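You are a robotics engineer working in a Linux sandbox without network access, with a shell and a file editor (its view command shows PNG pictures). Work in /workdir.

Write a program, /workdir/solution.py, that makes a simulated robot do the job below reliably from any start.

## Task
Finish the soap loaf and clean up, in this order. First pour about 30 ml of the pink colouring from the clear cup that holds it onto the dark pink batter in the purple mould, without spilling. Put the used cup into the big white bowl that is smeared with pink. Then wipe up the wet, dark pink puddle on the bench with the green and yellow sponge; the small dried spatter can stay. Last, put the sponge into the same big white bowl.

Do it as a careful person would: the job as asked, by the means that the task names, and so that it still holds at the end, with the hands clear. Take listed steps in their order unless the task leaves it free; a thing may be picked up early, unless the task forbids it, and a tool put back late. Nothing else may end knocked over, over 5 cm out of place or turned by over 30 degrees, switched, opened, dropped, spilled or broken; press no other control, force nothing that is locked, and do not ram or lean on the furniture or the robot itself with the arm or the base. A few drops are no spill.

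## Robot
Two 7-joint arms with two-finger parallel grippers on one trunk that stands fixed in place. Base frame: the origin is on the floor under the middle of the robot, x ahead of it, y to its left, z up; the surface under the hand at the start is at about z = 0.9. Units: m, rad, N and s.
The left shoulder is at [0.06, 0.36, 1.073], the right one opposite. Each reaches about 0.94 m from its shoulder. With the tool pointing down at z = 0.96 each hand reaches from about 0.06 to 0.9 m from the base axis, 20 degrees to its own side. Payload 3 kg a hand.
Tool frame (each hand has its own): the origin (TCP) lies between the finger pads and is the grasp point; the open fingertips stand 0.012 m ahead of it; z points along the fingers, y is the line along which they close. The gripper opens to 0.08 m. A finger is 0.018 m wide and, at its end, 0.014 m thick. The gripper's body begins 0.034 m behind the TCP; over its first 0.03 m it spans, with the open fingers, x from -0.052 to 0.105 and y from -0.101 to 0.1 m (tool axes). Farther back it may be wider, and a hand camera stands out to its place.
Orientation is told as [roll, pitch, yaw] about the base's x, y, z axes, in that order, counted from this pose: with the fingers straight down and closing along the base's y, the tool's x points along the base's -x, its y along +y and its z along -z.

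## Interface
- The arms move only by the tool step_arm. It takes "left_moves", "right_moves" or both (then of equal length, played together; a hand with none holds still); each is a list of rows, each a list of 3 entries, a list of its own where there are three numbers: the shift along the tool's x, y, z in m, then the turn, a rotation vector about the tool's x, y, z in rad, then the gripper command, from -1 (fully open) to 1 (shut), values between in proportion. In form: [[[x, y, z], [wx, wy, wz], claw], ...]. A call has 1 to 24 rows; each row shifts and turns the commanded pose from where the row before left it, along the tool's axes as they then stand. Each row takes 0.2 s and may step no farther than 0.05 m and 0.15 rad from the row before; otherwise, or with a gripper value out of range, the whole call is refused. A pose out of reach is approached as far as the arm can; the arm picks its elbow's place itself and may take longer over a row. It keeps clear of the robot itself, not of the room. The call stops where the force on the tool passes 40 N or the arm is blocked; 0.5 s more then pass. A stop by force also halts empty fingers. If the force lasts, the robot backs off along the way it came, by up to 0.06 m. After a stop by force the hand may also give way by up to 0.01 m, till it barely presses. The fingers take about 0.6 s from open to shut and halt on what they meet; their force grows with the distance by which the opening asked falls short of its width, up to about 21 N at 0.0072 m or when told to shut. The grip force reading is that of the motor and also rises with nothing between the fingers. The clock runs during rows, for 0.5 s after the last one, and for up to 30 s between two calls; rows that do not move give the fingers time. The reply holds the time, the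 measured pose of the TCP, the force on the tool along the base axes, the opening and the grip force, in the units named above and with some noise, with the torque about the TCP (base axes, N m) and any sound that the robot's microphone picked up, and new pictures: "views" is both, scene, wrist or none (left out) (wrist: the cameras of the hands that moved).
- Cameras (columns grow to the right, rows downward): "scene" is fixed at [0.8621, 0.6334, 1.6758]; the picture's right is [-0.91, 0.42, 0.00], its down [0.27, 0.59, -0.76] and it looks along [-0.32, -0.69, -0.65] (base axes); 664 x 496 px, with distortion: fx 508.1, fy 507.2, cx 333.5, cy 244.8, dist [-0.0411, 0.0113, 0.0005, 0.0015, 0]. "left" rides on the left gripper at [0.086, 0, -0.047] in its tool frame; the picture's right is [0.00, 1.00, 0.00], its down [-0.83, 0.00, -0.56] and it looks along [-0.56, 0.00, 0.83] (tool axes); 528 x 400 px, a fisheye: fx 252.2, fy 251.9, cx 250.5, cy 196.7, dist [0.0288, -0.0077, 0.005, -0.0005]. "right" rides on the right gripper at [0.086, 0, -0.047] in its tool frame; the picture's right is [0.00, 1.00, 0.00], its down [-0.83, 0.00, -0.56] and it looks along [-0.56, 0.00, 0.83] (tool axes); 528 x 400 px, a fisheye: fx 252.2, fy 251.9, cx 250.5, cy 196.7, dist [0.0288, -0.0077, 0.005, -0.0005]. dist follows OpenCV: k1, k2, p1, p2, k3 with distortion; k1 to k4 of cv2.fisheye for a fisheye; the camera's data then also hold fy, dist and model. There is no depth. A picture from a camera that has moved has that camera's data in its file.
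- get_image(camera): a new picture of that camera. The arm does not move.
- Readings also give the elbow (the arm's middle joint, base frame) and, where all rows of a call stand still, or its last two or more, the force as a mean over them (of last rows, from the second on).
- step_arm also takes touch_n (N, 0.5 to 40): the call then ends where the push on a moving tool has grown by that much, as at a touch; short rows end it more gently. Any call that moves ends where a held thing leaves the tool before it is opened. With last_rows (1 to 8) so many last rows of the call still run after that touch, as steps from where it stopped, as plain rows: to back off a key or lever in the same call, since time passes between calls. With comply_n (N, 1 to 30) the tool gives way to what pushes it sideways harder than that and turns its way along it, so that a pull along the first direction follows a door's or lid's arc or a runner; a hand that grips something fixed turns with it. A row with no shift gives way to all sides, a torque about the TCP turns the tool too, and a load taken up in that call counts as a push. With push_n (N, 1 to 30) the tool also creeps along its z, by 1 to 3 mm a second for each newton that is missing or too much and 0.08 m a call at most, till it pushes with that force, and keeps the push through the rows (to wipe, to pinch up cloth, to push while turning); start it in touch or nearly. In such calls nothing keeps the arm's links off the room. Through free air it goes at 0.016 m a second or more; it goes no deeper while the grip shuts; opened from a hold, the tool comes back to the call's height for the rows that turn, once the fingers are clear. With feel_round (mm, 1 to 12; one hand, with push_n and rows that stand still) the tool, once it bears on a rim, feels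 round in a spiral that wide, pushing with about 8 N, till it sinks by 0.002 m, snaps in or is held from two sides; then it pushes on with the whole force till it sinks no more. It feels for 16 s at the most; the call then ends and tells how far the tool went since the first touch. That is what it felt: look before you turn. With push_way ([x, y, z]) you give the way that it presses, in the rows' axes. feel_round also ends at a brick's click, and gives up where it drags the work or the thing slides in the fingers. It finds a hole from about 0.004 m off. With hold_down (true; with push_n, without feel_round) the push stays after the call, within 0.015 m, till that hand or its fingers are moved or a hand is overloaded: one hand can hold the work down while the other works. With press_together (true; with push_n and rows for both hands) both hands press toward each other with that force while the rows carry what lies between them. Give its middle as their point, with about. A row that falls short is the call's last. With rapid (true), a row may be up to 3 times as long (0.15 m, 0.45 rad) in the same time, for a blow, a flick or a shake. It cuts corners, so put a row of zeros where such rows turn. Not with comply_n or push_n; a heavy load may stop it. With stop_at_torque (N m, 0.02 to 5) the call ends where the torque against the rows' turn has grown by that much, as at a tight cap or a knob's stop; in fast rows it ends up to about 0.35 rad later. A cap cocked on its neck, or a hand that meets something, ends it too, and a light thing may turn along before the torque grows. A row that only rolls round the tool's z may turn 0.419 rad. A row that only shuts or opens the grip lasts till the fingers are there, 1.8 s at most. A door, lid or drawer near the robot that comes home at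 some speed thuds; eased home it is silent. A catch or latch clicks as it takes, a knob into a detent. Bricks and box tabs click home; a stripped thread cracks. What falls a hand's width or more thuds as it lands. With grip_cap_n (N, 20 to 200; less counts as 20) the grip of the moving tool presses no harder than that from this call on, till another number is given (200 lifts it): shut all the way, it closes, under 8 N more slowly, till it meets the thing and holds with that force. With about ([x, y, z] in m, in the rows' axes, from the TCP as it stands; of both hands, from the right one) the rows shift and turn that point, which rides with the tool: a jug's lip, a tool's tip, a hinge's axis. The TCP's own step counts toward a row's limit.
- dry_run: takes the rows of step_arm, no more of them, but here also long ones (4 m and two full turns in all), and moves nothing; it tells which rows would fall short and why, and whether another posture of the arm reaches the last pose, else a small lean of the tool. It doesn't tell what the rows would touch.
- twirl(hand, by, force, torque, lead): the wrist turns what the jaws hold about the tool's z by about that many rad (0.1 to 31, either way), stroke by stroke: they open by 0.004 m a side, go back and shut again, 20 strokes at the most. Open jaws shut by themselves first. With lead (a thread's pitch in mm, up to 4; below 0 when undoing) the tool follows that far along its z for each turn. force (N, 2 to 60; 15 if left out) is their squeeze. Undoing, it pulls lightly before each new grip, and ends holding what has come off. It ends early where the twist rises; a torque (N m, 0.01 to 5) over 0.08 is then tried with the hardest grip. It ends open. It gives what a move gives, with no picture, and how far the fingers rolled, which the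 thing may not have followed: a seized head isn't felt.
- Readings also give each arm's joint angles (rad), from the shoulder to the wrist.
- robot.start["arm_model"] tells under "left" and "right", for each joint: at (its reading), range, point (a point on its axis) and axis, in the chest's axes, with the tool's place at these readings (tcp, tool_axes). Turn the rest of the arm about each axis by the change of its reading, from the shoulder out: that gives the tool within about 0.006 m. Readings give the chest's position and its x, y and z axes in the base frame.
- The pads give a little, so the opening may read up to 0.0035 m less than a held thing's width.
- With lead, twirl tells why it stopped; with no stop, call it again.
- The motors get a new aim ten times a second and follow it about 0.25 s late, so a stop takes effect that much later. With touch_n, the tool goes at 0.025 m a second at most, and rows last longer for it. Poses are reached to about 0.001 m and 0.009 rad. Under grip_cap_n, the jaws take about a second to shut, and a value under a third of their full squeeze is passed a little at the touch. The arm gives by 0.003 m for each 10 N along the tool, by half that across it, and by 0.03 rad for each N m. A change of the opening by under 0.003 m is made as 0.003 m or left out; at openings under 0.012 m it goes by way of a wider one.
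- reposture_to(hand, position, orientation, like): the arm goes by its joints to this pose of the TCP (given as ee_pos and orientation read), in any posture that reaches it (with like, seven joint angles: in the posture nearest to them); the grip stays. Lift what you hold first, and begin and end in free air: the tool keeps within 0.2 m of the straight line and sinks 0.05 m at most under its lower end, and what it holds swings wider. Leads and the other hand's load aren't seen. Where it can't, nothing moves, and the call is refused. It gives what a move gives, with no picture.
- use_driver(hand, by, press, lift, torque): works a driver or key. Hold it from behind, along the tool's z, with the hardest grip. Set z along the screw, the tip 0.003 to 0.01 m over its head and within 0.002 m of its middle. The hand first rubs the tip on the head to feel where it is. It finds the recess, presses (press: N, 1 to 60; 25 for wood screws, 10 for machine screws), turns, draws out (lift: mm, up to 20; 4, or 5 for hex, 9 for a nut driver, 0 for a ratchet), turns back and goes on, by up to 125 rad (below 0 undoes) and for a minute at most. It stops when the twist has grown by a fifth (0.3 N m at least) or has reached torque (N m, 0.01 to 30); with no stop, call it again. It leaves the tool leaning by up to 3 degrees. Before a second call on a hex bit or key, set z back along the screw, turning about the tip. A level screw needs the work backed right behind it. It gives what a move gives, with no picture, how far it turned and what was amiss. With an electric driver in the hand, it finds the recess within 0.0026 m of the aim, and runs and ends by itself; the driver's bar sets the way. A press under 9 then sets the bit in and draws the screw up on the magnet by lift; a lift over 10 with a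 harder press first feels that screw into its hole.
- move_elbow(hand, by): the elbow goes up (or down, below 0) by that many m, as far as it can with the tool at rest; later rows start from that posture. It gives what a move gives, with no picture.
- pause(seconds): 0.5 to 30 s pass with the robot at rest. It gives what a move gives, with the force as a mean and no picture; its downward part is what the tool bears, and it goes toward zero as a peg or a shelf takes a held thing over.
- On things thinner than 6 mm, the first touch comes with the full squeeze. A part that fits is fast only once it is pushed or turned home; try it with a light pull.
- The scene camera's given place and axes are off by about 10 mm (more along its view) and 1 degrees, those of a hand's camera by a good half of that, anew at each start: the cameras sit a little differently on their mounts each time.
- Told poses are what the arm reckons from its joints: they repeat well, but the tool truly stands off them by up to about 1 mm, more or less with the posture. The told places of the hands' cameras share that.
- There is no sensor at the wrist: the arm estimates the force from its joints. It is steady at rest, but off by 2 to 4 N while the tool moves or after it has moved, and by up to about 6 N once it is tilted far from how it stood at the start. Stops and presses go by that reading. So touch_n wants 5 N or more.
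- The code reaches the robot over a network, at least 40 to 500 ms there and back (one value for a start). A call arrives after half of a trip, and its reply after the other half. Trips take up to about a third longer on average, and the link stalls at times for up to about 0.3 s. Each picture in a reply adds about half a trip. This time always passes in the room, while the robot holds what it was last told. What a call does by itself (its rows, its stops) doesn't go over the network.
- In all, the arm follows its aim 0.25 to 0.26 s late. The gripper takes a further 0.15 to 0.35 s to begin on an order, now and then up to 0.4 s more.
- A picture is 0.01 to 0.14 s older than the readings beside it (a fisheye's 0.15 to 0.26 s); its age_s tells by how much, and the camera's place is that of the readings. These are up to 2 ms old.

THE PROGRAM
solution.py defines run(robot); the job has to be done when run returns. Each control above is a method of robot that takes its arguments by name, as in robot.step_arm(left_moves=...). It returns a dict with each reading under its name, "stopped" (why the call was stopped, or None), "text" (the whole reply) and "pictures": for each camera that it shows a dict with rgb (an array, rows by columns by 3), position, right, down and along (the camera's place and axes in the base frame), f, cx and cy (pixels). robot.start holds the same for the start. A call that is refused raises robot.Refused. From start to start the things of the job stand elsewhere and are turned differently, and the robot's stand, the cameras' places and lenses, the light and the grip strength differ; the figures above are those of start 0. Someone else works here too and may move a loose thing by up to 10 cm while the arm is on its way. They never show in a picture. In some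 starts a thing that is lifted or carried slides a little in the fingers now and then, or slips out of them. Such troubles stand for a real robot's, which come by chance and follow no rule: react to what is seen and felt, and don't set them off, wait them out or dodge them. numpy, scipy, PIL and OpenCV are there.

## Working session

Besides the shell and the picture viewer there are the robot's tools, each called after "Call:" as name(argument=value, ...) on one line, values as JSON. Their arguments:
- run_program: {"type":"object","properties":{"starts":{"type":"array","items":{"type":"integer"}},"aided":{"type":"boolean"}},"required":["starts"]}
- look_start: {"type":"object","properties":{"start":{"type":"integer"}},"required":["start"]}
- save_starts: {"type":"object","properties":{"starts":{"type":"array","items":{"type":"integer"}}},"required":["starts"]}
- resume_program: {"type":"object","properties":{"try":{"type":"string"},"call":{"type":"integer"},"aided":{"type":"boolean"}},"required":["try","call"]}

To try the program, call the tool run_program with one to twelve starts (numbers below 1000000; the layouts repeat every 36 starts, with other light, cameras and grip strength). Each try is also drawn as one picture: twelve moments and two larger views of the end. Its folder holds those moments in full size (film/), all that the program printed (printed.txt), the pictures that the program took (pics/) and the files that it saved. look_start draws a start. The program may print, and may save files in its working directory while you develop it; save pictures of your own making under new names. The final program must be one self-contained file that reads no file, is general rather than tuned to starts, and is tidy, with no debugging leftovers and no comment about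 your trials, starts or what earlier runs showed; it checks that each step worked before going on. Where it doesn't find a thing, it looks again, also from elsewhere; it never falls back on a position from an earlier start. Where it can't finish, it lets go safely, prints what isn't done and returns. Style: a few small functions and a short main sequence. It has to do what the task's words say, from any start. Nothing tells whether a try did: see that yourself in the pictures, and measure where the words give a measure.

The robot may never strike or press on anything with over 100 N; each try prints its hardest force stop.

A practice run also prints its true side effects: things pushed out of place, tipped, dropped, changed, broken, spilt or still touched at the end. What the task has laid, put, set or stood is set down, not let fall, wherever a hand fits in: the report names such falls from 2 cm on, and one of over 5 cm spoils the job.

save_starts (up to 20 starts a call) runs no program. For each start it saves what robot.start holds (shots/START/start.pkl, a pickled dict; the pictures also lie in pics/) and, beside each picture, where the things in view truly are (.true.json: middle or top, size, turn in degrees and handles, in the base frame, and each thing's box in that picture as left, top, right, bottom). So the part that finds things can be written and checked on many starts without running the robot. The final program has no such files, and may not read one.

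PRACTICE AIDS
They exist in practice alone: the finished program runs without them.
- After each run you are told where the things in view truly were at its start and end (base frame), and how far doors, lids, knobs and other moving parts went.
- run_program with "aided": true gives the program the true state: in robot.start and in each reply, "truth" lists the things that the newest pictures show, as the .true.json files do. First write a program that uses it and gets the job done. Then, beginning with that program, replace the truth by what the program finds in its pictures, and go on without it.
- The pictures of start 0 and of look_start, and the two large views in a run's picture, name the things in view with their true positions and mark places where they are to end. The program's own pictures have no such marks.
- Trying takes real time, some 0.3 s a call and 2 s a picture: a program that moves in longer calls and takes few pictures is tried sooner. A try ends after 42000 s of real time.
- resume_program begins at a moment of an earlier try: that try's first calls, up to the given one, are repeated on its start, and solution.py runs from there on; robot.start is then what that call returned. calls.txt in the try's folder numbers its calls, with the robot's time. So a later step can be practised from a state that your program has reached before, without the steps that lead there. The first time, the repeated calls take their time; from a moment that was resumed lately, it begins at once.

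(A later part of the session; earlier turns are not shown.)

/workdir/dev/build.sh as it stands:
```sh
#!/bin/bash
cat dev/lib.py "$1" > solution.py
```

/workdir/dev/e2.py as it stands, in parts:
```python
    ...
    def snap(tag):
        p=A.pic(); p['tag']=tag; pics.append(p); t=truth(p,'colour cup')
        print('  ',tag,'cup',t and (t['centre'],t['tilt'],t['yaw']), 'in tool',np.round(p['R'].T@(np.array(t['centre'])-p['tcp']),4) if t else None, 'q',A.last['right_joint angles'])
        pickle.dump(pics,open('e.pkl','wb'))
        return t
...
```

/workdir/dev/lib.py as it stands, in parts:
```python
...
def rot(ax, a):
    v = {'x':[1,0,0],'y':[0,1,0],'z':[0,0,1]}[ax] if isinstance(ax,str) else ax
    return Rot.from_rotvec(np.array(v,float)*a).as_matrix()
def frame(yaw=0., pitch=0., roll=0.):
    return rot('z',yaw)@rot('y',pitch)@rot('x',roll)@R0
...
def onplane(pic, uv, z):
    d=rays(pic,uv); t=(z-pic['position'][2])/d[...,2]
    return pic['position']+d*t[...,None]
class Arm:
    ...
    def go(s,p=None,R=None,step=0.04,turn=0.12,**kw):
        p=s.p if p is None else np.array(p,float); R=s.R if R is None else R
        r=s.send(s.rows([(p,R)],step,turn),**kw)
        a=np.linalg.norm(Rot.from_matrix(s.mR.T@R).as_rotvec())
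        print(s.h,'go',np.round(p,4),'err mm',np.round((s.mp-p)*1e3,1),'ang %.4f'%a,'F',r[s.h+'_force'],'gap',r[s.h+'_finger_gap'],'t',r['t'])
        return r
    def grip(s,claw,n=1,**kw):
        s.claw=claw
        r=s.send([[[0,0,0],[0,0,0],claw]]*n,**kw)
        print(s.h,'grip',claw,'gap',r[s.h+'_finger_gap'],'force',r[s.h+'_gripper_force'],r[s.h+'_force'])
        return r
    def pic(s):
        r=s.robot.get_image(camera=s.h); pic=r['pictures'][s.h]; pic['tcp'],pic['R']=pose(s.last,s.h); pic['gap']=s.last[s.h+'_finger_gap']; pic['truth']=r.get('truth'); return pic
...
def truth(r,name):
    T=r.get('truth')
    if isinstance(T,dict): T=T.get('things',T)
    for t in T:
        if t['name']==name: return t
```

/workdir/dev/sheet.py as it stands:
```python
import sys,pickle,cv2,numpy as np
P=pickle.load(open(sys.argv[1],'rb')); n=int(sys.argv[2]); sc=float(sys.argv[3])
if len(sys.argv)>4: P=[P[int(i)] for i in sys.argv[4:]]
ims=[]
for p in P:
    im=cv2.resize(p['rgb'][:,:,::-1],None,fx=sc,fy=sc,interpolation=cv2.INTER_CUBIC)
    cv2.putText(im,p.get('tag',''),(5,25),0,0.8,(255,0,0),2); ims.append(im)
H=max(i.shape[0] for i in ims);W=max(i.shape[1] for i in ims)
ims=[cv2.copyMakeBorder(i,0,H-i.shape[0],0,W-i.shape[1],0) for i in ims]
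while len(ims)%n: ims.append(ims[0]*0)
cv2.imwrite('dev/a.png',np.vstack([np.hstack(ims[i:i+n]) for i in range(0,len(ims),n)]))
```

View /workdir/dev/a.png

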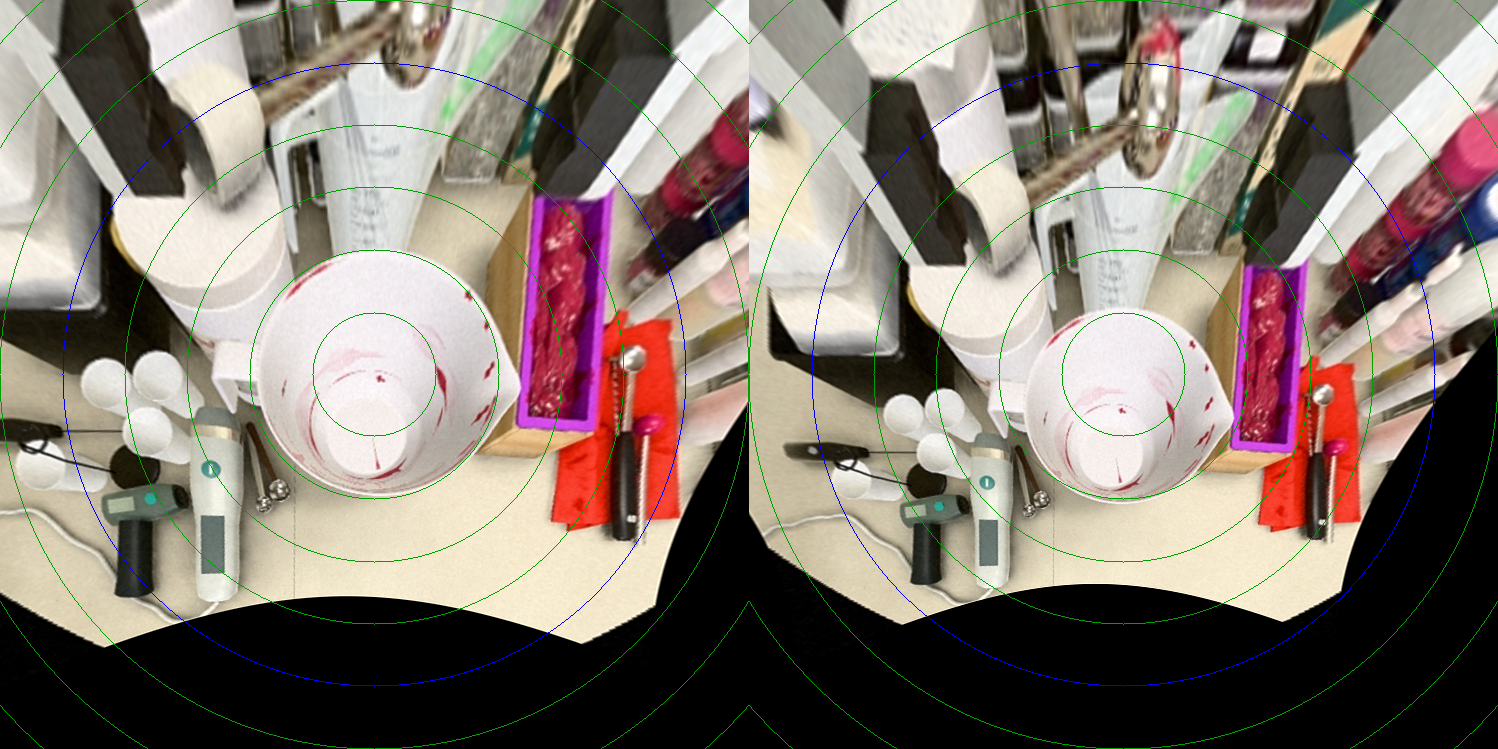

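```bash
cd /workdir && cat >> dev/lib.py <<'E'
def lean(az,t,flip=True):
    """fingers point toward azimuth az, t from vertical; flip: camera on the far (upper) side"""
    return rot('z',az)@rot('y',-t)@frame(np.pi if flip else 0)
class Log:
    def __init__(s,robot): s.pics=[]; s.robot=robot
    def __call__(s,A,tag,name='colour cup'):
        if A is None:
            r=s.robot.get_image(camera='scene'); p=r['pictures']['scene']; p['truth']=r.get('truth')
        else: p=A.pic()
        p['tag']=tag; s.pics.append(p); t=truth(p,name) if p['truth'] else None
        print('  ',tag,t,'in tool',np.round(p['R'].T@(np.array(t['centre'])-p['tcp']),4) if t and A else None,'q',A and A.last[A.h+'_joint angles'])
        pickle.dump(s.pics,open('e.pkl','wb'))
        return t
E
cat > dev/e3.py <<'E'
def run(robot):
    A,B=Arm(robot,'left'),Arm(robot,'right'); snap=Log(robot)
    c=np.array(truth(robot.start,'colour cup')['centre']); b=np.array(truth(robot.start,'batter bowl')['centre'])+[-0.002,-0.017,0]
    B.go([0.35,-0.55,1.25])
    # hull probe
    for t in (-30,-20):
        A.go([0.45,0.2,1.0],lean(0,np.radians(-t),False)); r=A.go([0.45,0.2,0.90],step=0.005,touch_n=6); print('HULL cam down',-t,r['left_ee_pos'][2]-0.9)
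        A.go([0.45,0.2,1.0])
    A.go([0.5,0.2,1.05],frame(-np.pi/2))
    for t in (0,40,50,60,70):
        A.go([0.55,0.15,1.0],lean(-0.3,np.radians(t))); r=A.go([0.55,0.15,0.90],step=0.005,touch_n=6); print('HULL cam up',t,r['left_ee_pos'][2]-0.9)
        A.go([0.55,0.15,1.0])
    top=np.array([c[0],c[1],0.978]); lam=np.radians(8)
    for k in range(3):
        A.claw=-1
        A.go(top+[0,0,0.08],lean(-0.5,lam)); t=snap(A,'above')
        top=np.array(t['centre'][:2]+[0.978])
        A.go(top+[0,0,0.025]); A.go(top+[0,0,0.001],step=0.01,touch_n=8)
        A.grip(1.0,n=6)
        r=A.go(top+[0,0,0.03],step=0.005)
        if r['stopped']: A.grip(-1.); continue
        r=A.go(top+[0,0,0.135],step=0.02); snap(A,'lifted')
        if not r['stopped']: break
        A.grip(-1.)
    A.go([b[0]-0.045,b[1]+0.015,1.115],lean(0.25,lam),step=0.025); snap(A,'over bowl')
    A.go([b[0]+0.0,b[1],1.06],step=0.01)
    A.go([b[0]+0.02,b[1],1.02],step=0.01)
    r=A.go([b[0]+0.02,b[1],0.98],step=0.003,touch_n=5); print('touch at',r['left_ee_pos']); snap(A,'touch'); snap(None,'touch')
    A.grip(-1.,n=5); snap(A,'released')
    A.go(A.p+[0,0,0.03],step=0.01); A.go([b[0]-0.06,b[1]+0.02,1.13]); snap(A,'after'); snap(None,'after')
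E
dev/build.sh dev/e3.py
```

```text
(no output)
```

Call:
run_program(starts=[11], aided=true)

```text
start 11: the program ran to its end; ended at 89 s after 44 calls; force stops 0; side effects: sponge was laid on the spill, not wiped over it; picture: runs/006_start11/film.png
truly, at the start (base frame, m): colour cup middle [0.426, -0.236, 0.939], turned 1.0 degrees; purple soap mould middle [0.893, -0.117, 0.943], turned -94.0 degrees; batter bowl middle [0.797, 0.089, 0.962], turned -96.0 degrees; sponge middle [0.342, -0.114, 0.916]; jar lid middle [0.725, -0.449, 1.009], turned -90.0 degrees; jar lid middle [0.714, -0.385, 0.983], turned -90.0 degrees; gold mica jar middle [0.725, -0.449, 0.995], turned -90.0 degrees; bottle cap middle [0.741, -0.619, 1.093], turned -60.0 degrees; bottle cap middle [0.811, -0.355, 1.057], turned 0.0 degrees; jar lid middle [0.726, -0.448, 0.973], turned 80.0 degrees; jar lid middle [0.727, -0.517, 0.973], turned -125.0 degrees; jar lid middle [0.781, -0.463, 0.993], turned -88.0 degrees; sugar jar middle [0.714, -0.385, 0.943], turned -90.0 degrees; umber oxide jar middle [0.726, -0.448, 0.938], turned 80.0 degrees; jar lid middle [0.78, -0.407, 0.951], turned -162.0 degrees; lotion base bottle middle [0.811, -0.355, 0.981], turned 0.0 degrees
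truly, at the end (base frame, m): colour cup middle [0.815, 0.07, 0.943], turned 43.0 degrees; purple soap mould middle [0.893, -0.117, 0.943], turned -94.0 degrees; batter bowl middle [0.796, 0.088, 0.962], turned -95.0 degrees; sponge middle [0.342, -0.114, 0.916]; jar lid middle [0.888, 0.2, 1.047], turned -120.0 degrees; blender shaft middle [0.97, 0.118, 1.06], turned 168.0 degrees; blender button middle [0.738, 0.245, 0.953], slid to -0.0 (shut 0.0, open 0.002); brown measuring spoon middle [0.761, 0.2, 0.908], turned -154.0 degrees; soy wax jar middle [0.888, 0.2, 0.976], turned -120.0 degrees; steel measuring spoon middle [0.749, 0.212, 0.906], turned -167.0 degrees; stick blender middle [0.699, 0.252, 0.925], turned 79.0 degrees; recipe note middle [1.0, 0.212, 1.101], its own corners [[0.962, 0.249, 1.1], [0.954, 0.187, 1.099], [1.038, 0.175, 1.1], [1.046, 0.237, 1.1]], 100% lying open; steel swirl stick middle [1.024, 0.087, 1.004], turned 97.0 degrees; small mixing cup middle [0.778, 0.313, 0.928], turned -90.0 degrees; jar lid middle [1.006, 0.228, 1.092], turned -120.0 degrees; loofah soap middle [0.936, 0.282, 0.995], turned -90.0 degrees
truly, parts that move: blender button slides from 0 (shut) to 2 (open) mm: -0 at the start, -0 to -0 on the way, -0 at the end
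0.237, 1.073], 'size': [0.075, 0.073, 0.078], 'yaw': 0.0, 'tilt': 0, 'foot_top_z': [1.034, 1.112]} in tool [-0.0063  0.0011  0.0405] q [1.508, 0.447, -0.595, 1.461, 0.199, 1.183, -2.733]
left go [0.75  0.087 1.115] err mm [-0.3 -0.2 -0.1] ang 0.0043 F [0.4, -1.1, 0.3] gap 0.0689 t 76.0
   over bowl {'name': 'colour cup', 'centre': [0.75, 0.086, 1.074], 'size': [0.075, 0.073, 0.078], 'yaw': 43.0, 'tilt': 0, 'foot_top_z': [1.034, 1.113]} in tool [-0.0055  0.0008  0.0405] q [0.89, 0.691, -0.778, 1.166, 0.41, 1.333, -2.698]
left go [0.795 0.072 1.06 ] err mm [-0.3 -0.7 -0.3] ang 0.0029 F [0.5, 0.0, -0.5] gap 0.0689 t 78.4
left go [0.815 0.072 1.02 ] err mm [-0.3 -0.7 -0.7] ang 0.0029 F [0.5, -0.8, -0.7] gap 0.0689 t 80.1
STOPPED stopped in row 13 (left hand): the force on the tool changed by as much as was asked; the commanded pose now lies on the row's line, as far along as the tool got ["stopped in row 13 (left hand): the force on the tool changed by as much as was asked; the commanded pose now lies on the row's line, as far along as the tool got"]
left go [0.815 0.072 0.98 ] err mm [-0.2 -0.8 10.9] ang 0.0120 F [-0.1, 0.7, 0.4] gap 0.0689 t 83.4
touch at [0.8148, 0.0712, 0.9909]
   touch {'name': 'colour cup', 'centre': [0.815, 0.07, 0.95], 'size': [0.075, 0.073, 0.078], 'yaw': 43.0, 'tilt': 1, 'foot_top_z': [0.91, 0.989]} in tool [-0.0057  0.0007  0.0405] q [0.67, 1.021, -0.623, 0.846, 0.476, 1.269, -2.669]
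   touch {'name': 'colour cup', 'centre': [0.815, 0.07, 0.95], 'size': [0.075, 0.073, 0.078], 'yaw': 43.0, 'tilt': 1, 'foot_top_z': [0.91, 0.989]} in tool None q None
left grip -1.0 gap 0.0799 force 0.0 [-0.3, 0.1, 1.3]
   released {'name': 'colour cup', 'centre': [0.815, 0.07, 0.943], 'size': [0.075, 0.073, 0.078], 'yaw': 43.0, 'tilt': 0, 'foot_top_z': [0.904, 0.982]} in tool [-0.0063  0.0009  0.0474] q [0.665, 1.026, -0.621, 0.833, 0.476, 1.281, -2.667]
left go [0.8148 0.0712 1.0209] err mm [-0.2 -0.3 -1. ] ang 0.0082 F [-0.3, -0.5, 0.1] gap 0.0799 t 87.0
left go [0.735 0.092 1.13 ] err mm [-0.2 -0.6  0.2] ang 0.0081 F [-0.5, -0.3, -0.5] gap 0.0799 t 88.6
   after {'name': 'colour cup', 'centre': [0.815, 0.07, 0.943], 'size': [0.075, 0.073, 0.078], 'yaw': 43.0, 'tilt': 0, 'foot_top_z': [0.904, 0.982]} in tool [0.0452 0.0396 0.1958] q [0.906, 0.604, -0.744, 1.244, 0.339, 1.311, -2.677]
   after {'name': 'colour cup', 'centre': [0.815, 0.07, 0.943], 'size': [0.075, 0.073, 0.078], 'yaw': 43.0, 'tilt': 0, 'foot_top_z': [0.904, 0.982]} in tool None q None
```

```bash
cd /workdir && grep -E "HULL|above|grip|lifted" runs/006_start11/printed.txt | cut -c1-260; python3 dev/sheet.py runs/006_start11/e.pkl 4 0.75
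```

```text
HULL cam down 30 0.01539999999999997
HULL cam down 20 0.014900000000000024
HULL cam up 0 0.012900000000000023
HULL cam up 40 0.01539999999999997
HULL cam up 50 0.015000000000000013
HULL cam up 60 0.022399999999999975
HULL cam up 70 0.055300000000000016
   above {'name': 'colour cup', 'centre': [0.426, -0.236, 0.939], 'size': [0.075, 0.073, 0.078], 'yaw': 1.0, 'tilt': 0, 'foot_top_z': [0.9, 0.978]} in tool [-0.0164 -0.0009  0.1183] q [1.492, 0.473, -0.559, 1.559, 0.208, 1.059, -2.737]
left grip 1.0 gap 0.0689 force 23.5 [-0.4, -0.8, 1.3]
   lifted {'name': 'colour cup', 'centre': [0.425, -0.237, 1.073], 'size': [0.075, 0.073, 0.078], 'yaw': 0.0, 'tilt': 0, 'foot_top_z': [1.034, 1.112]} in tool [-0.0063  0.0011  0.0405] q [1.508, 0.447, -0.595, 1.461, 0.199, 1.183, -2.733]
left grip -1.0 gap 0.0799 force 0.0 [-0.3, 0.1, 1.3]
```

View /workdir/dev/a.png

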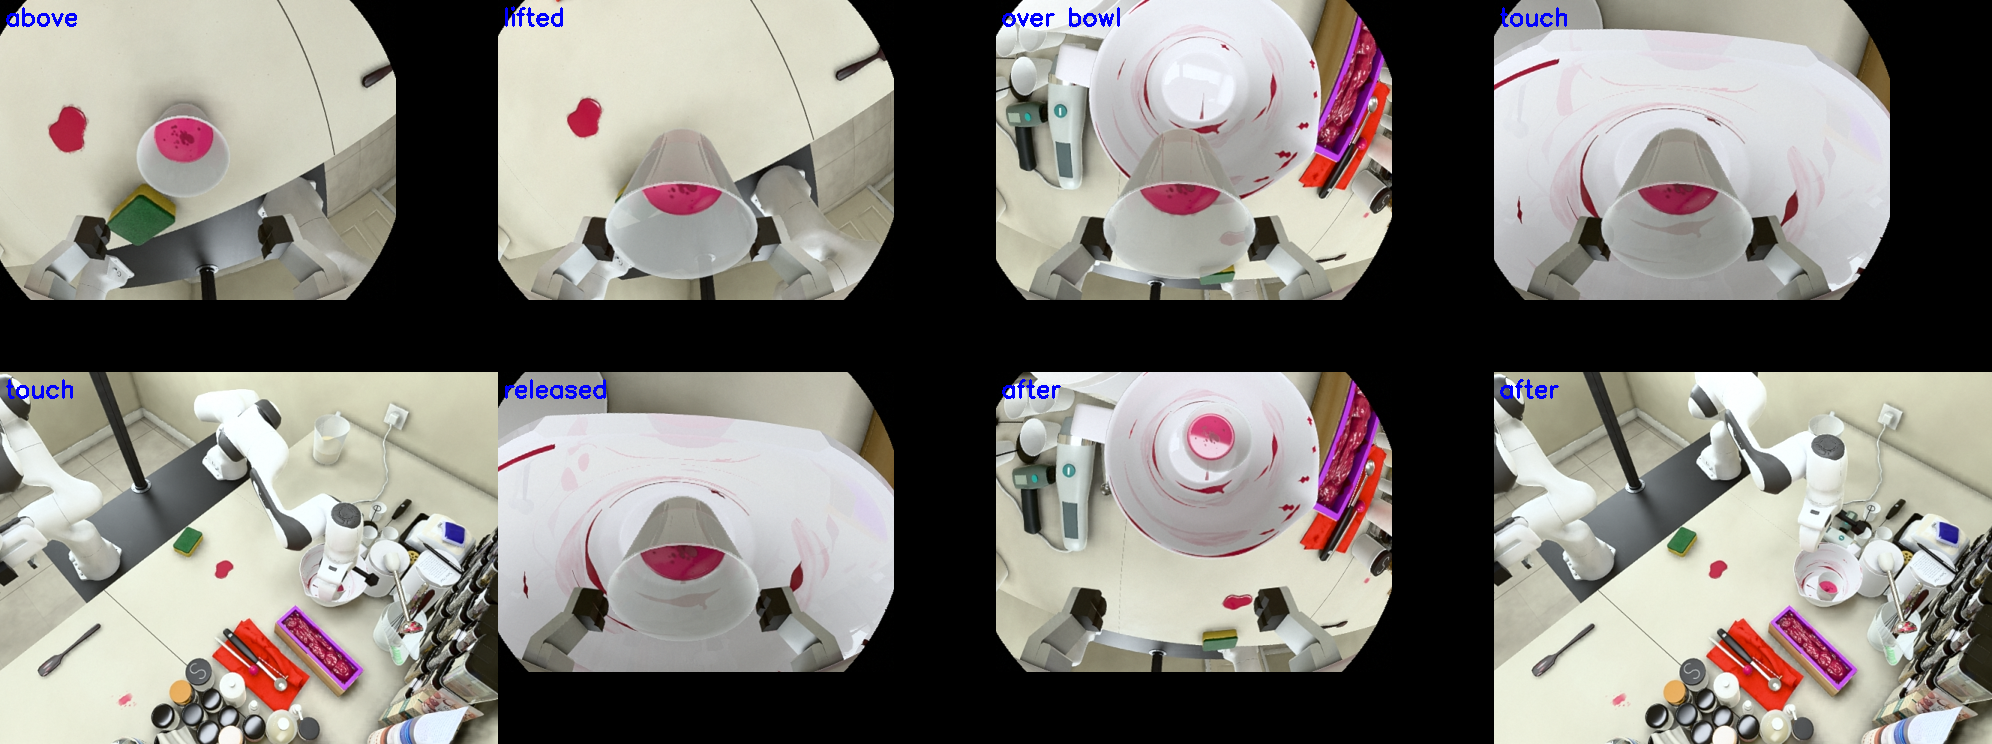

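```bash
cd /workdir && python3 - <<'E'
import sys; sys.path.insert(0,'dev')
from lib import *
for s in range(36):
    st=pickle.load(open(f'shots/{s}/start.pkl','rb'))
    import json
    m=[t for t in json.load(open(f'shots/{s}/pics/000_scene.true.json'))['things'] if t['name']=='purple soap mould'][0]
    out=[]
    for cam in ('left','right'):
        p=st['pictures'][cam]; im=p['rgb'].astype(int)
        mask=((im[...,0]-im[...,1]>70)&(im[...,1]<90)).astype(np.uint8)
        n,lab,S,C=cv2.connectedComponentsWithStats(mask)
        for i in range(1,n):
            if S[i,4]>150:
                P=onplane(p,C[i],0.9); o=P[:2]-np.array(m['centre'][:2])
                if abs(o[0]+0.4)<0.08 and abs(o[1])<0.08: out.append(np.round(o,3))
    print(s,out)
E
cat > dev/e4.py <<'E'
def sponge_pose(t):
    C=np.array(t['corners'])[:,:2]; e=[C[1]-C[0],C[2]-C[1]]; d=max(e,key=np.linalg.norm)
    return np.array(t['centre']),np.arctan2(d[1],d[0])
def run(robot):
    A=Arm(robot,'left'); snap=Log(robot)
    A.go([0.5,-0.05,1.15],frame(-np.pi/2)); A.go([0.45,-0.1,1.1],frame(0))
    t=snap(A,'look','sponge'); c,a=sponge_pose(t); a=(a+np.pi/2)%np.pi-np.pi/2
    p=snap.pics[-1]; im=p['rgb'].astype(int)
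    mask=((im[...,0]-im[...,1]>70)&(im[...,1]<90)).astype(np.uint8); n,lab,S,C=cv2.connectedComponentsWithStats(mask)
    pud=min([onplane(p,C[i],0.9) for i in range(1,n) if S[i,4]>150],key=lambda P:np.linalg.norm(P[:2]-[0.5,-0.1])); print('puddle',pud)
    A.go([c[0],c[1],0.98],frame(a)); A.go([c[0],c[1],0.922],step=0.01); snap(A,'around','sponge')
    A.grip(0.0,n=6); snap(A,'half','sponge'); A.grip(1.0,n=6); snap(A,'full','sponge')
    A.go([c[0],c[1],0.97],step=0.01); snap(A,'lifted','sponge')
    A.go([pud[0],pud[1]+0.08,0.96],frame(0),step=0.02)
    for z in (0.925,0.922,0.920,0.918,0.916):
        A.go([pud[0],pud[1]+0.08,z],step=0.005); r=robot.pause(seconds=0.5); print('F',r['left_force'])
    snap(A,'pressed','sponge')
    A.go([pud[0],pud[1]+0.08,0.919])
    A.go([pud[0],pud[1]-0.08,0.919],step=0.01); snap(A,'wiped1','sponge'); snap(None,'wiped1','sponge')
    A.go([pud[0],pud[1]-0.08,1.0],step=0.01); A.go([pud[0]-0.05,pud[1]+0.1,1.05],step=0.03); snap(A,'look','sponge')
E
dev/build.sh dev/e4.py
```

```text
0 [array([-0.388,  0.013]), array([-0.39 ,  0.009])]
1 [array([-0.383,  0.018]), array([-0.389,  0.017])]
2 [array([-0.414,  0.004]), array([-0.399,  0.038])]
3 [array([-0.397,  0.007]), array([-0.384,  0.014])]
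4 [array([-0.401,  0.011]), array([-0.383,  0.013])]
5 [array([-0.408,  0.015]), array([-0.383,  0.019])]
6 [array([-0.396,  0.016]), array([-0.389,  0.015])]
7 [array([-0.395,  0.018]), array([-0.385,  0.017])]
8 [array([-0.397,  0.017]), array([-0.388,  0.016])]
9 [array([-0.399,  0.023]), array([-0.379,  0.01 ])]
10 [array([-0.391,  0.006]), array([-0.389,  0.007])]
11 [array([-0.382,  0.001]), array([-0.4  ,  0.011])]
12 [array([-0.399,  0.02 ]), array([-0.399,  0.015])]
13 [array([-0.396,  0.002]), array([-0.39 ,  0.022])]
14 [array([-0.397,  0.024]), array([-0.399,  0.022])]
15 [array([-0.405,  0.015]), array([-0.386,  0.018])]
16 [array([-0.404,  0.017]), array([-0.392,  0.018])]
17 [array([-0.39,  0.01]), array([-0.39 ,  0.023])]
18 [array([-0.386,  0.006]), array([-0.397,  0.021])]
19 [array([-0.39 ,  0.016]), array([-0.396,  0.018])]
20 [array([-0.389,  0.013]), array([-0.395,  0.014])]
21 [array([-0.391,  0.007]), array([-0.405,  0.026])]
22 [array([-0.385,  0.011]), array([-0.389,  0.014])]
23 [array([-0.392,  0.022]), array([-0.396,  0.019])]
24 [array([-0.389,  0.02 ]), array([-0.382,  0.016])]
25 [array([-0.389,  0.014]), array([-0.387,  0.016])]
26 [array([-0.394,  0.008]), array([-0.398,  0.016])]
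27 [array([-0.397,  0.003]), array([-0.395,  0.022])]
28 [array([-0.388,  0.028]), array([-0.398,  0.021])]
29 [array([-0.396,  0.008]), array([-0.403,  0.027])]
30 [array([-0.393,  0.014]), array([-0.394,  0.022])]
31 [array([-0.395,  0.012]), array([-0.398,  0.018])]
32 [array([-0.38 ,  0.023]), array([-0.395,  0.016])]
33 [array([-0.396,  0.014]), array([-0.394,  0.015])]
34 [array([-0.397,  0.009]), array([-0.396,  0.014])]
35 [array([-0.388,  0.   ]), array([-0.394,  0.019])]
```

Call:
resume_program(try="006_start11", call=44, aided=true)

```text
start 11: the program ran to its end; ended at 132 s after 31 calls; force stops 0; side effects: sponge is still touched; picture: runs/007_start11/film.png
truly, at the start (base frame, m): colour cup middle [0.426, -0.236, 0.939], turned 1.0 degrees; purple soap mould middle [0.893, -0.117, 0.943], turned -94.0 degrees; batter bowl middle [0.797, 0.089, 0.962], turned -96.0 degrees; sponge middle [0.342, -0.114, 0.916]; jar lid middle [0.725, -0.449, 1.009], turned -90.0 degrees; jar lid middle [0.714, -0.385, 0.983], turned -90.0 degrees; gold mica jar middle [0.725, -0.449, 0.995], turned -90.0 degrees; bottle cap middle [0.741, -0.619, 1.093], turned -60.0 degrees; bottle cap middle [0.811, -0.355, 1.057], turned 0.0 degrees; jar lid middle [0.726, -0.448, 0.973], turned 80.0 degrees; jar lid middle [0.727, -0.517, 0.973], turned -125.0 degrees; jar lid middle [0.781, -0.463, 0.993], turned -88.0 degrees; sugar jar middle [0.714, -0.385, 0.943], turned -90.0 degrees; umber oxide jar middle [0.726, -0.448, 0.938], turned 80.0 degrees; jar lid middle [0.78, -0.407, 0.951], turned -162.0 degrees; lotion base bottle middle [0.811, -0.355, 0.981], turned 0.0 degrees
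truly, at the end (base frame, m): colour cup middle [0.815, 0.07, 0.943], turned 43.0 degrees; purple soap mould middle [0.893, -0.117, 0.943], turned -94.0 degrees; batter bowl middle [0.796, 0.088, 0.962], turned -95.0 degrees; sponge middle [0.455, -0.005, 1.043]; black spatula middle [0.37, -0.598, 0.905], turned -90.0 degrees; brown measuring spoon middle [0.761, 0.2, 0.908], turned -154.0 degrees; steel measuring spoon middle [0.749, 0.212, 0.906], turned -167.0 degrees; stick blender middle [0.699, 0.252, 0.925], turned 79.0 degrees; blender button middle [0.738, 0.245, 0.953], slid to -0.0 (shut 0.0, open 0.002); batter scoop middle [0.778, -0.249, 0.914], turned -1.0 degrees; bottle cap middle [0.741, -0.619, 1.093], turned -60.0 degrees; thermometer button middle [0.709, 0.327, 0.932], slid to -0.0 (shut 0.0, open 0.002); infrared thermometer middle [0.66, 0.34, 0.916], turned -78.0 degrees; pink ball tool middle [0.733, -0.275, 0.917], turned 2.0 degrees; red cloth middle [0.806, -0.246, 0.906], its own corners [[0.671, -0.187, 0.902], [0.683, -0.167, 0.902], [0.916, -0.205, 0.947], [0.924, -0.175, 0.902]], 48% lying open
truly, parts that move: blender button slides from 0 (shut) to 2 (open) mm: -0 at the start, -0 to -0 on the way, -0 at the end; scoop release wire turns from 0 (shut) to 2 (open) degrees: -0 at the start, -0 to -0 on the way, -0 at the end; thermometer button slides from 0 (shut) to 2 (open) mm: -0 at the start, -0 to -0 on the way, -0 at the end
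ng 0.0000 F [0.6, -0.9, -0.8] gap 0.0209 t 106.9
   lifted {'name': 'sponge', 'centre': [0.341, -0.113, 0.964], 'corners': [[0.379, -0.147, 0.957], [0.36, -0.067, 0.951], [0.303, -0.079, 0.957], [0.327, -0.162, 0.957]], 'top_z': 0.981} in tool [ 0.0012 -0.0007  0.0058] q [1.929, 0.222, -0.916, 2.169, 0.234, 0.852, -0.417]
left go [ 0.5057 -0.0243  0.96  ] err mm [-0.  -0.   0.3] ang 0.0036 F [-0.1, -0.5, 0.2] gap 0.0209 t 110.0
left go [ 0.5057 -0.0243  0.925 ] err mm [-0.2 -0.4 -0.4] ang 0.0058 F [0.8, -0.8, 0.3] gap 0.0209 t 112.2
F [0.9, -0.8, 0.2]
left go [ 0.5057 -0.0243  0.922 ] err mm [ 0.1 -0.3 -0.2] ang 0.0058 F [0.1, 0.0, 1.1] gap 0.0209 t 114.1
F [0.1, 0.0, 1.0]
left go [ 0.5057 -0.0243  0.92  ] err mm [-0.  -0.3  0.5] ang 0.0058 F [0.7, -0.5, 2.9] gap 0.021 t 116.1
F [0.8, -0.4, 2.7]
left go [ 0.5057 -0.0243  0.918 ] err mm [-0.  -0.6  1.9] ang 0.0058 F [-0.1, 0.4, 6.2] gap 0.021 t 118.0
F [-0.1, 0.4, 6.1]
left go [ 0.5057 -0.0243  0.916 ] err mm [ 0.2 -0.7  3.4] ang 0.0058 F [-0.9, 1.2, 8.8] gap 0.0211 t 120.0
F [-0.8, 0.8, 8.9]
   pressed {'name': 'sponge', 'centre': [0.504, -0.025, 0.917], 'corners': [[0.547, -0.052, 0.91], [0.548, 0.001, 0.91], [0.464, 0.006, 0.905], [0.464, -0.056, 0.904]], 'top_z': 0.934} in tool [ 0.0019 -0.      0.0024] q [1.653, 0.562, -1.004, 2.03, 0.62, 0.89, 0.3]
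left go [ 0.5057 -0.0243  0.919 ] err mm [ 0.2 -0.7  0.9] ang 0.0058 F [-0.2, 0.4, 4.7] gap 0.021 t 122.2
left go [ 0.5057 -0.1843  0.919 ] err mm [-0.6 -0.   1. ] ang 0.0062 F [0.2, 1.4, 3.9] gap 0.0209 t 126.0
   wiped1 {'name': 'sponge', 'centre': [0.503, -0.184, 0.917], 'corners': [[0.547, -0.211, 0.91], [0.547, -0.158, 0.911], [0.464, -0.153, 0.904], [0.464, -0.216, 0.929]], 'top_z': 0.934} in tool [0.0021 0.0003 0.003 ] q [1.522, 0.838, -0.845, 1.511, 0.674, 1.105, 0.524]
   wiped1 {'name': 'sponge', 'centre': [0.503, -0.184, 0.917], 'corners': [[0.547, -0.211, 0.91], [0.547, -0.158, 0.911], [0.464, -0.153, 0.904], [0.464, -0.215, 0.929]], 'top_z': 0.934} in tool None q None
left go [ 0.5057 -0.1843  1.    ] err mm [-0.   0.4 -0.6] ang 0.0050 F [0.0, 0.2, -0.3] gap 0.0209 t 128.8
left go [ 0.4557 -0.0043  1.05  ] err mm [ 0.2 -0.4 -0.9] ang 0.0050 F [0.3, -0.9, 0.4] gap 0.0209 t 131.3
   look {'name': 'sponge', 'centre': [0.454, -0.005, 1.043], 'corners': [[0.497, -0.032, 1.036], [0.497, 0.022, 1.036], [0.415, 0.026, 1.03], [0.416, -0.037, 1.031]], 'top_z': 1.06} in tool [ 0.0019 -0.0003  0.0061] q [2.236, -0.044, -1.482, 2.131, -0.047, 1.018, 0.782]
```

```bash
cd /workdir && head -14 runs/007_start11/printed.txt | cut -c1-300; cat runs/007_start11/calls.txt | tail -33 | tr '\n' ';'; python3 dev/sheet.py runs/007_start11/e.pkl 3 1.0
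```

```text
left go [ 0.5  -0.05  1.15] err mm [ 0.6 -0.5  0.1] ang 0.0045 F [0.6, -1.3, -0.2] gap 0.0799 t 92.0
left go [ 0.45 -0.1   1.1 ] err mm [ 0.5 -0.9 -0.4] ang 0.0073 F [1.2, -0.2, 1.6] gap 0.0799 t 95.5
   look {'name': 'sponge', 'centre': [0.342, -0.114, 0.916], 'corners': [[0.383, -0.149, 0.903], [0.358, -0.063, 0.903], [0.301, -0.079, 0.903], [0.325, -0.165, 0.917]], 'top_z': 0.932} in tool [ 0.1086 -0.0127  0.1836] q [1.918, 0.347, -1.185, 1.789, 0.339, 1.237, 0.648]
puddle [ 0.50574018 -0.10428124  0.9       ]
left go [ 0.342 -0.114  0.98 ] err mm [ 0.4 -1.1 -0.5] ang 0.0045 F [1.1, -0.5, 0.7] gap 0.0799 t 98.5
left go [ 0.342 -0.114  0.922] err mm [ 0.2 -1.1 -0.3] ang 0.0049 F [0.3, -0.6, 0.2] gap 0.0799 t 100.3
   around {'name': 'sponge', 'centre': [0.342, -0.114, 0.916], 'corners': [[0.383, -0.149, 0.903], [0.358, -0.063, 0.903], [0.301, -0.079, 0.903], [0.325, -0.165, 0.917]], 'top_z': 0.932} in tool [0.0011 0.0001 0.0057] q [1.885, 0.337, -0.86, 2.192, 0.37, 0.757, -0.508]
STOPPED stopped in row 4 (left hand): the held thing left the tool; the commanded pose is now the measured one ['stopped in row 4 (left hand): the held thing left the tool; the commanded pose is now the measured one']
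left grip 0.0 gap 0.0396 force 7.2 [0.7, -1.2, 0.5]
   half {'name': 'sponge', 'centre': [0.341, -0.114, 0.917], 'corners': [[0.383, -0.147, 0.929], [0.359, -0.064, 0.929], [0.3, -0.081, 0.904], [0.324, -0.164, 0.904]], 'top_z': 0.933} in tool [ 0.0014 -0.0009  0.0048] q [1.881, 0.339, -0.859, 2.189, 0.372, 0.764, -0.508]
left grip 1.0 gap 0.0209 force 23.8 [0.9, -1.1, 1.2]
   full {'name': 'sponge', 'centre': [0.341, -0.114, 0.917], 'corners': [[0.379, -0.148, 0.911], [0.36, -0.068, 0.904], [0.304, -0.08, 0.911], [0.327, -0.163, 0.911]], 'top_z': 0.934} in tool [ 0.0015 -0.0009  0.0051] q [1.881, 0.337, -0.859, 2.189, 0.37, 0.764, -0.508]
left go [ 0.342 -0.114  0.97 ] err mm [ 0.   0.  -0.2] ang 0.0000 F [0.6, -0.9, -0.8] gap 0.0209 t 106.9
   lifted {'name': 'sponge', 'centre': [0.341, -0.113, 0.964], 'corners': [[0.379, -0.147, 0.957], [0.36, -0.067, 0.951], [0.303, -0.079, 0.957], [0.327, -0.162, 0.957]], 'top_z': 0.981} in tool [ 0.0012 -0.0007  0.0058] q [1.929, 0.222, -0.916, 2.169, 0.234, 0.852, -0.417]
43 88.7 s get_image;44 88.9 s get_image;45 92.0 s step_arm;46 95.5 s step_arm;47 95.6 s get_image;48 98.5 s step_arm;49 100.3 s step_arm;50 100.4 s get_image;51 102.3 s step_arm;52 102.4 s get_image;53 105.1 s step_arm;54 105.2 s get_image;55 106.9 s step_arm;56 107.1 s get_image;57 110.0 s step_arm;58 112.2 s step_arm;59 113.3 s pause;60 114.1 s step_arm;61 115.3 s pause;62 116.1 s step_arm;63 117.2 s pause;64 118.0 s step_arm;65 119.2 s pause;66 120.0 s step_arm;67 121.1 s pause;68 121.2 s get_image;69 122.2 s step_arm;70 126.0 s step_arm;71 126.1 s get_image;72 126.3 s get_image;73 128.8 s step_arm;74 131.3 s step_arm;75 131.4 s get_image;
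```

View /workdir/dev/a.png

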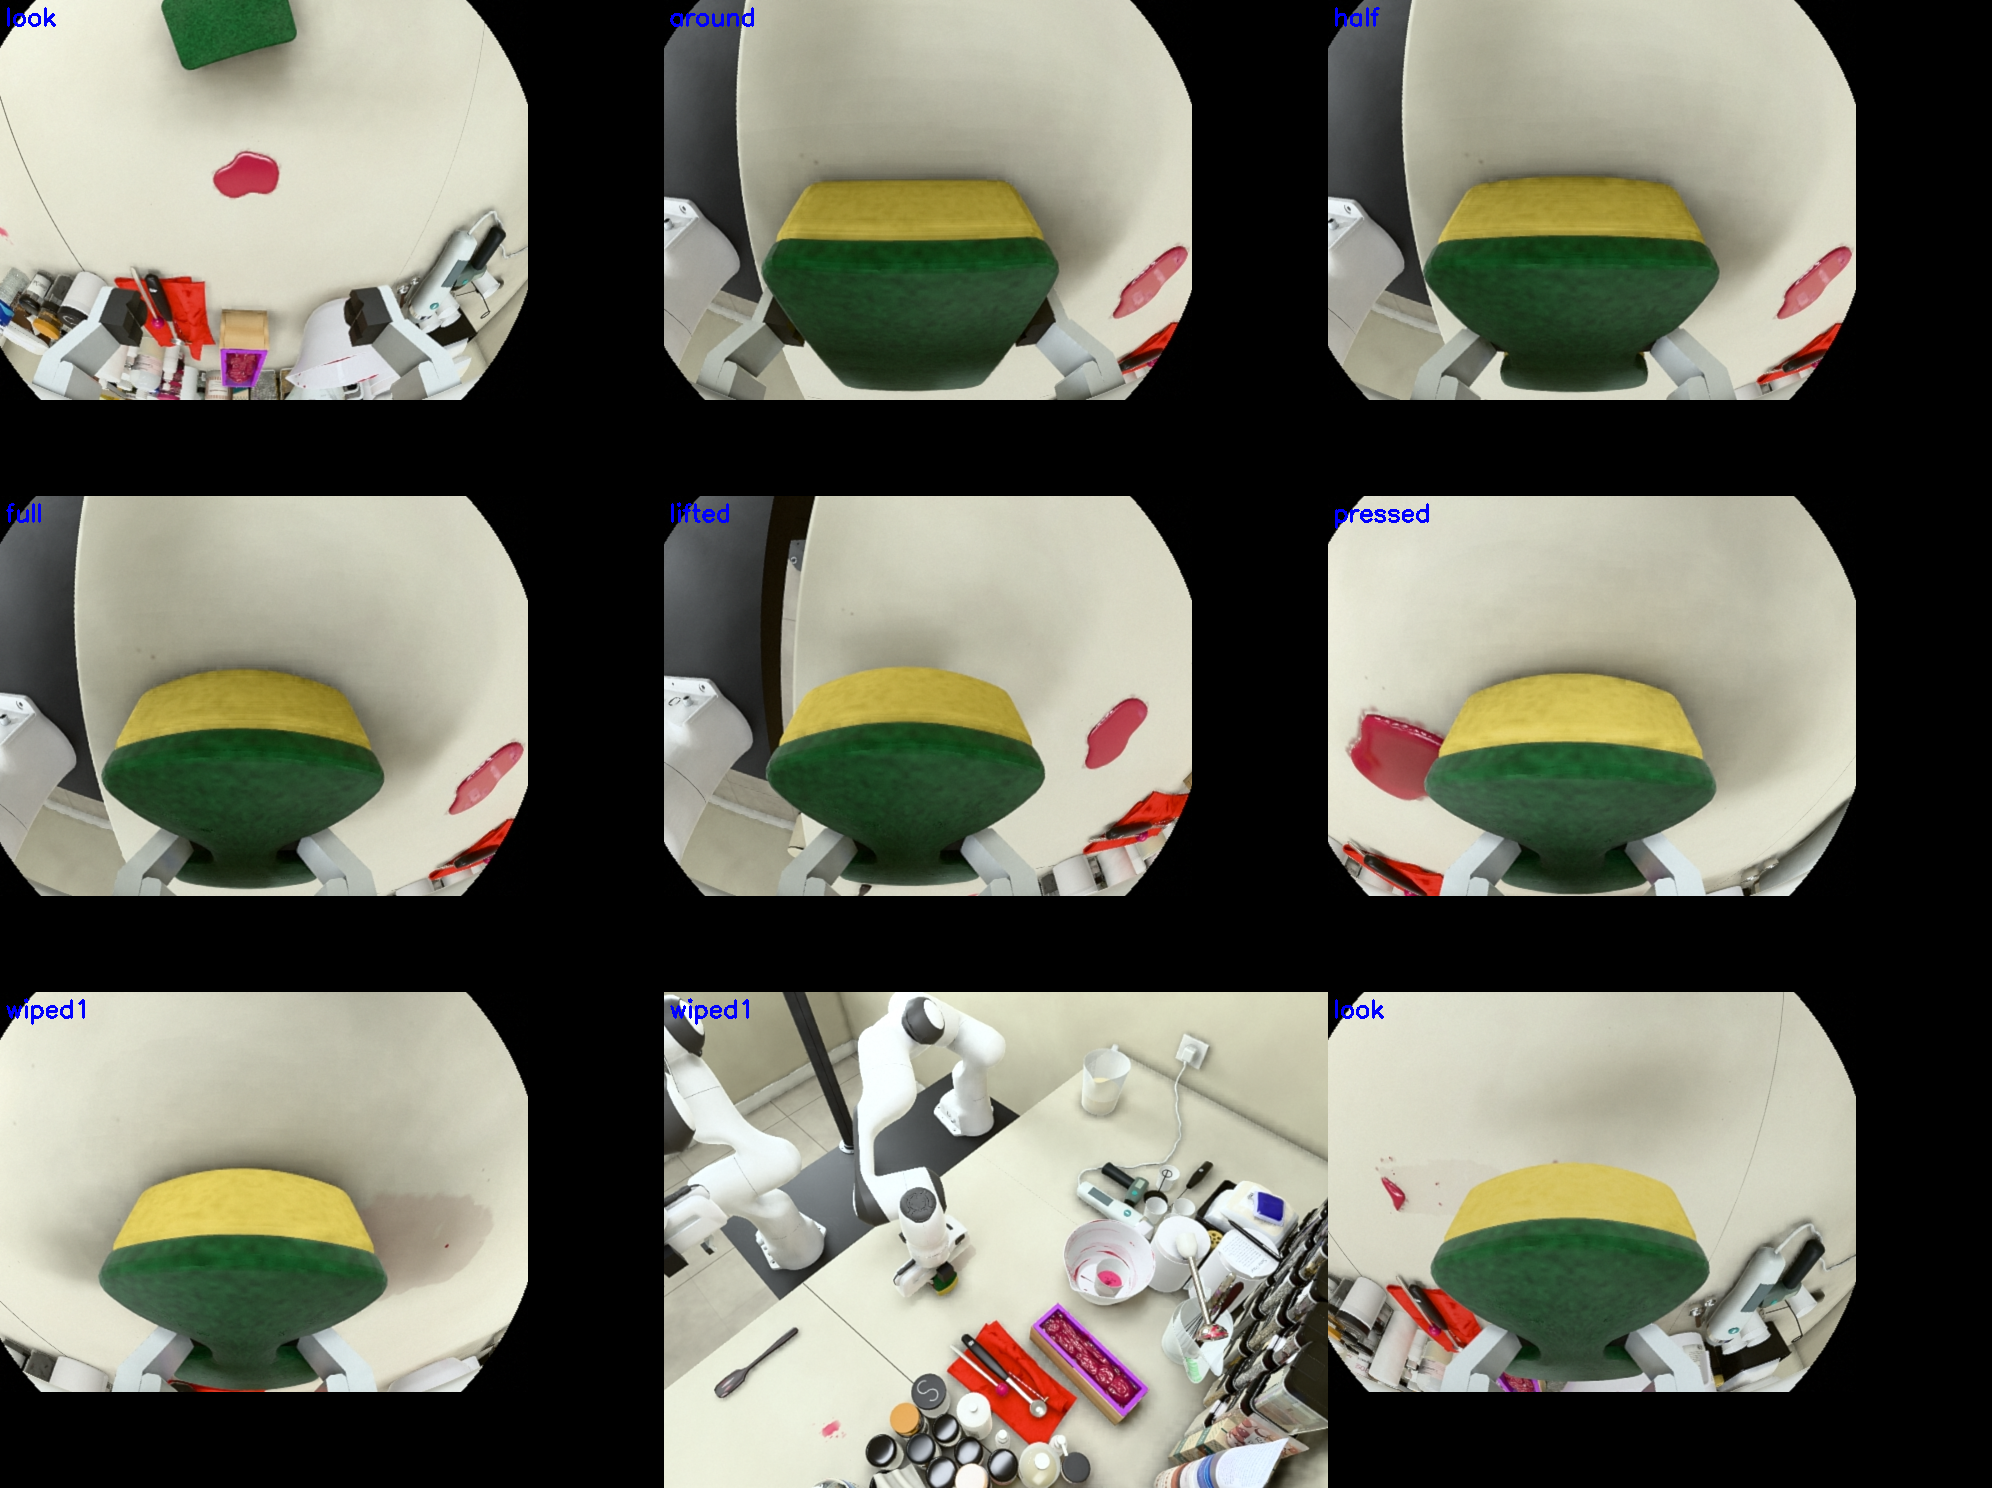

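```bash
cd /workdir && cat > dev/e5.py <<'E'
def sponge_pose(t):
    C=np.array(t['corners'])[:,:2]; e=[C[1]-C[0],C[2]-C[1]]; d=max(e,key=np.linalg.norm)
    return np.array(t['centre']),np.arctan2(d[1],d[0])
def run(robot):
    A=Arm(robot,'left'); snap=Log(robot); A.claw=1.
    pud=np.array([0.5057,-0.1043,0.9]); b=np.array([0.795,0.072])
    def look(tag):
        A.go([pud[0]+0.10,pud[1]-0.04,1.05],frame(0)); snap(A,tag,'sponge')
    look('after1')
    A.go([pud[0],pud[1]-0.17,0.96]); A.go([pud[0],pud[1]-0.17,0.919],step=0.01)
    A.go([pud[0],pud[1]+0.08,0.919],step=0.005); A.go([pud[0],pud[1]+0.08,0.96],step=0.01)
    look('after2')
    A.go([0.5,0.08,0.96],frame(0)); A.go([0.5,0.08,0.922],step=0.005); A.grip(-1.,n=6); A.go([0.5,0.08,1.0]); t=snap(A,'laid','sponge')
    c,a=sponge_pose(t); a=(a+np.pi/2)%np.pi-np.pi/2; d=np.array([np.cos(a),np.sin(a),0])
    al=np.radians(50)
    R=rot('z',a)@rot('y',al)@frame(0)   # fingers point back toward the robot, camera up
    g=np.array([c[0],c[1],0.924])+0.034*d
    A.go(g+[0,0,0.06],R); snap(A,'tilted','sponge'); A.go(g,step=0.01,touch_n=6); snap(A,'around','sponge')
    A.grip(0.3,n=6); A.grip(0.3,n=3); snap(A,'gripped','sponge')
    A.go(g+[0,0,0.03],step=0.01); A.go(g+[0,0,0.15]); A.go(g+[0,0,0.15],lean(0,np.radians(20),False)); snap(A,'hanging','sponge'); snap(None,'hanging','sponge')
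    A.go([0.58,0.0,1.12],frame(0)); snap(A,'marks','sponge')
E
dev/build.sh dev/e5.py
```

```text
(no output)
```

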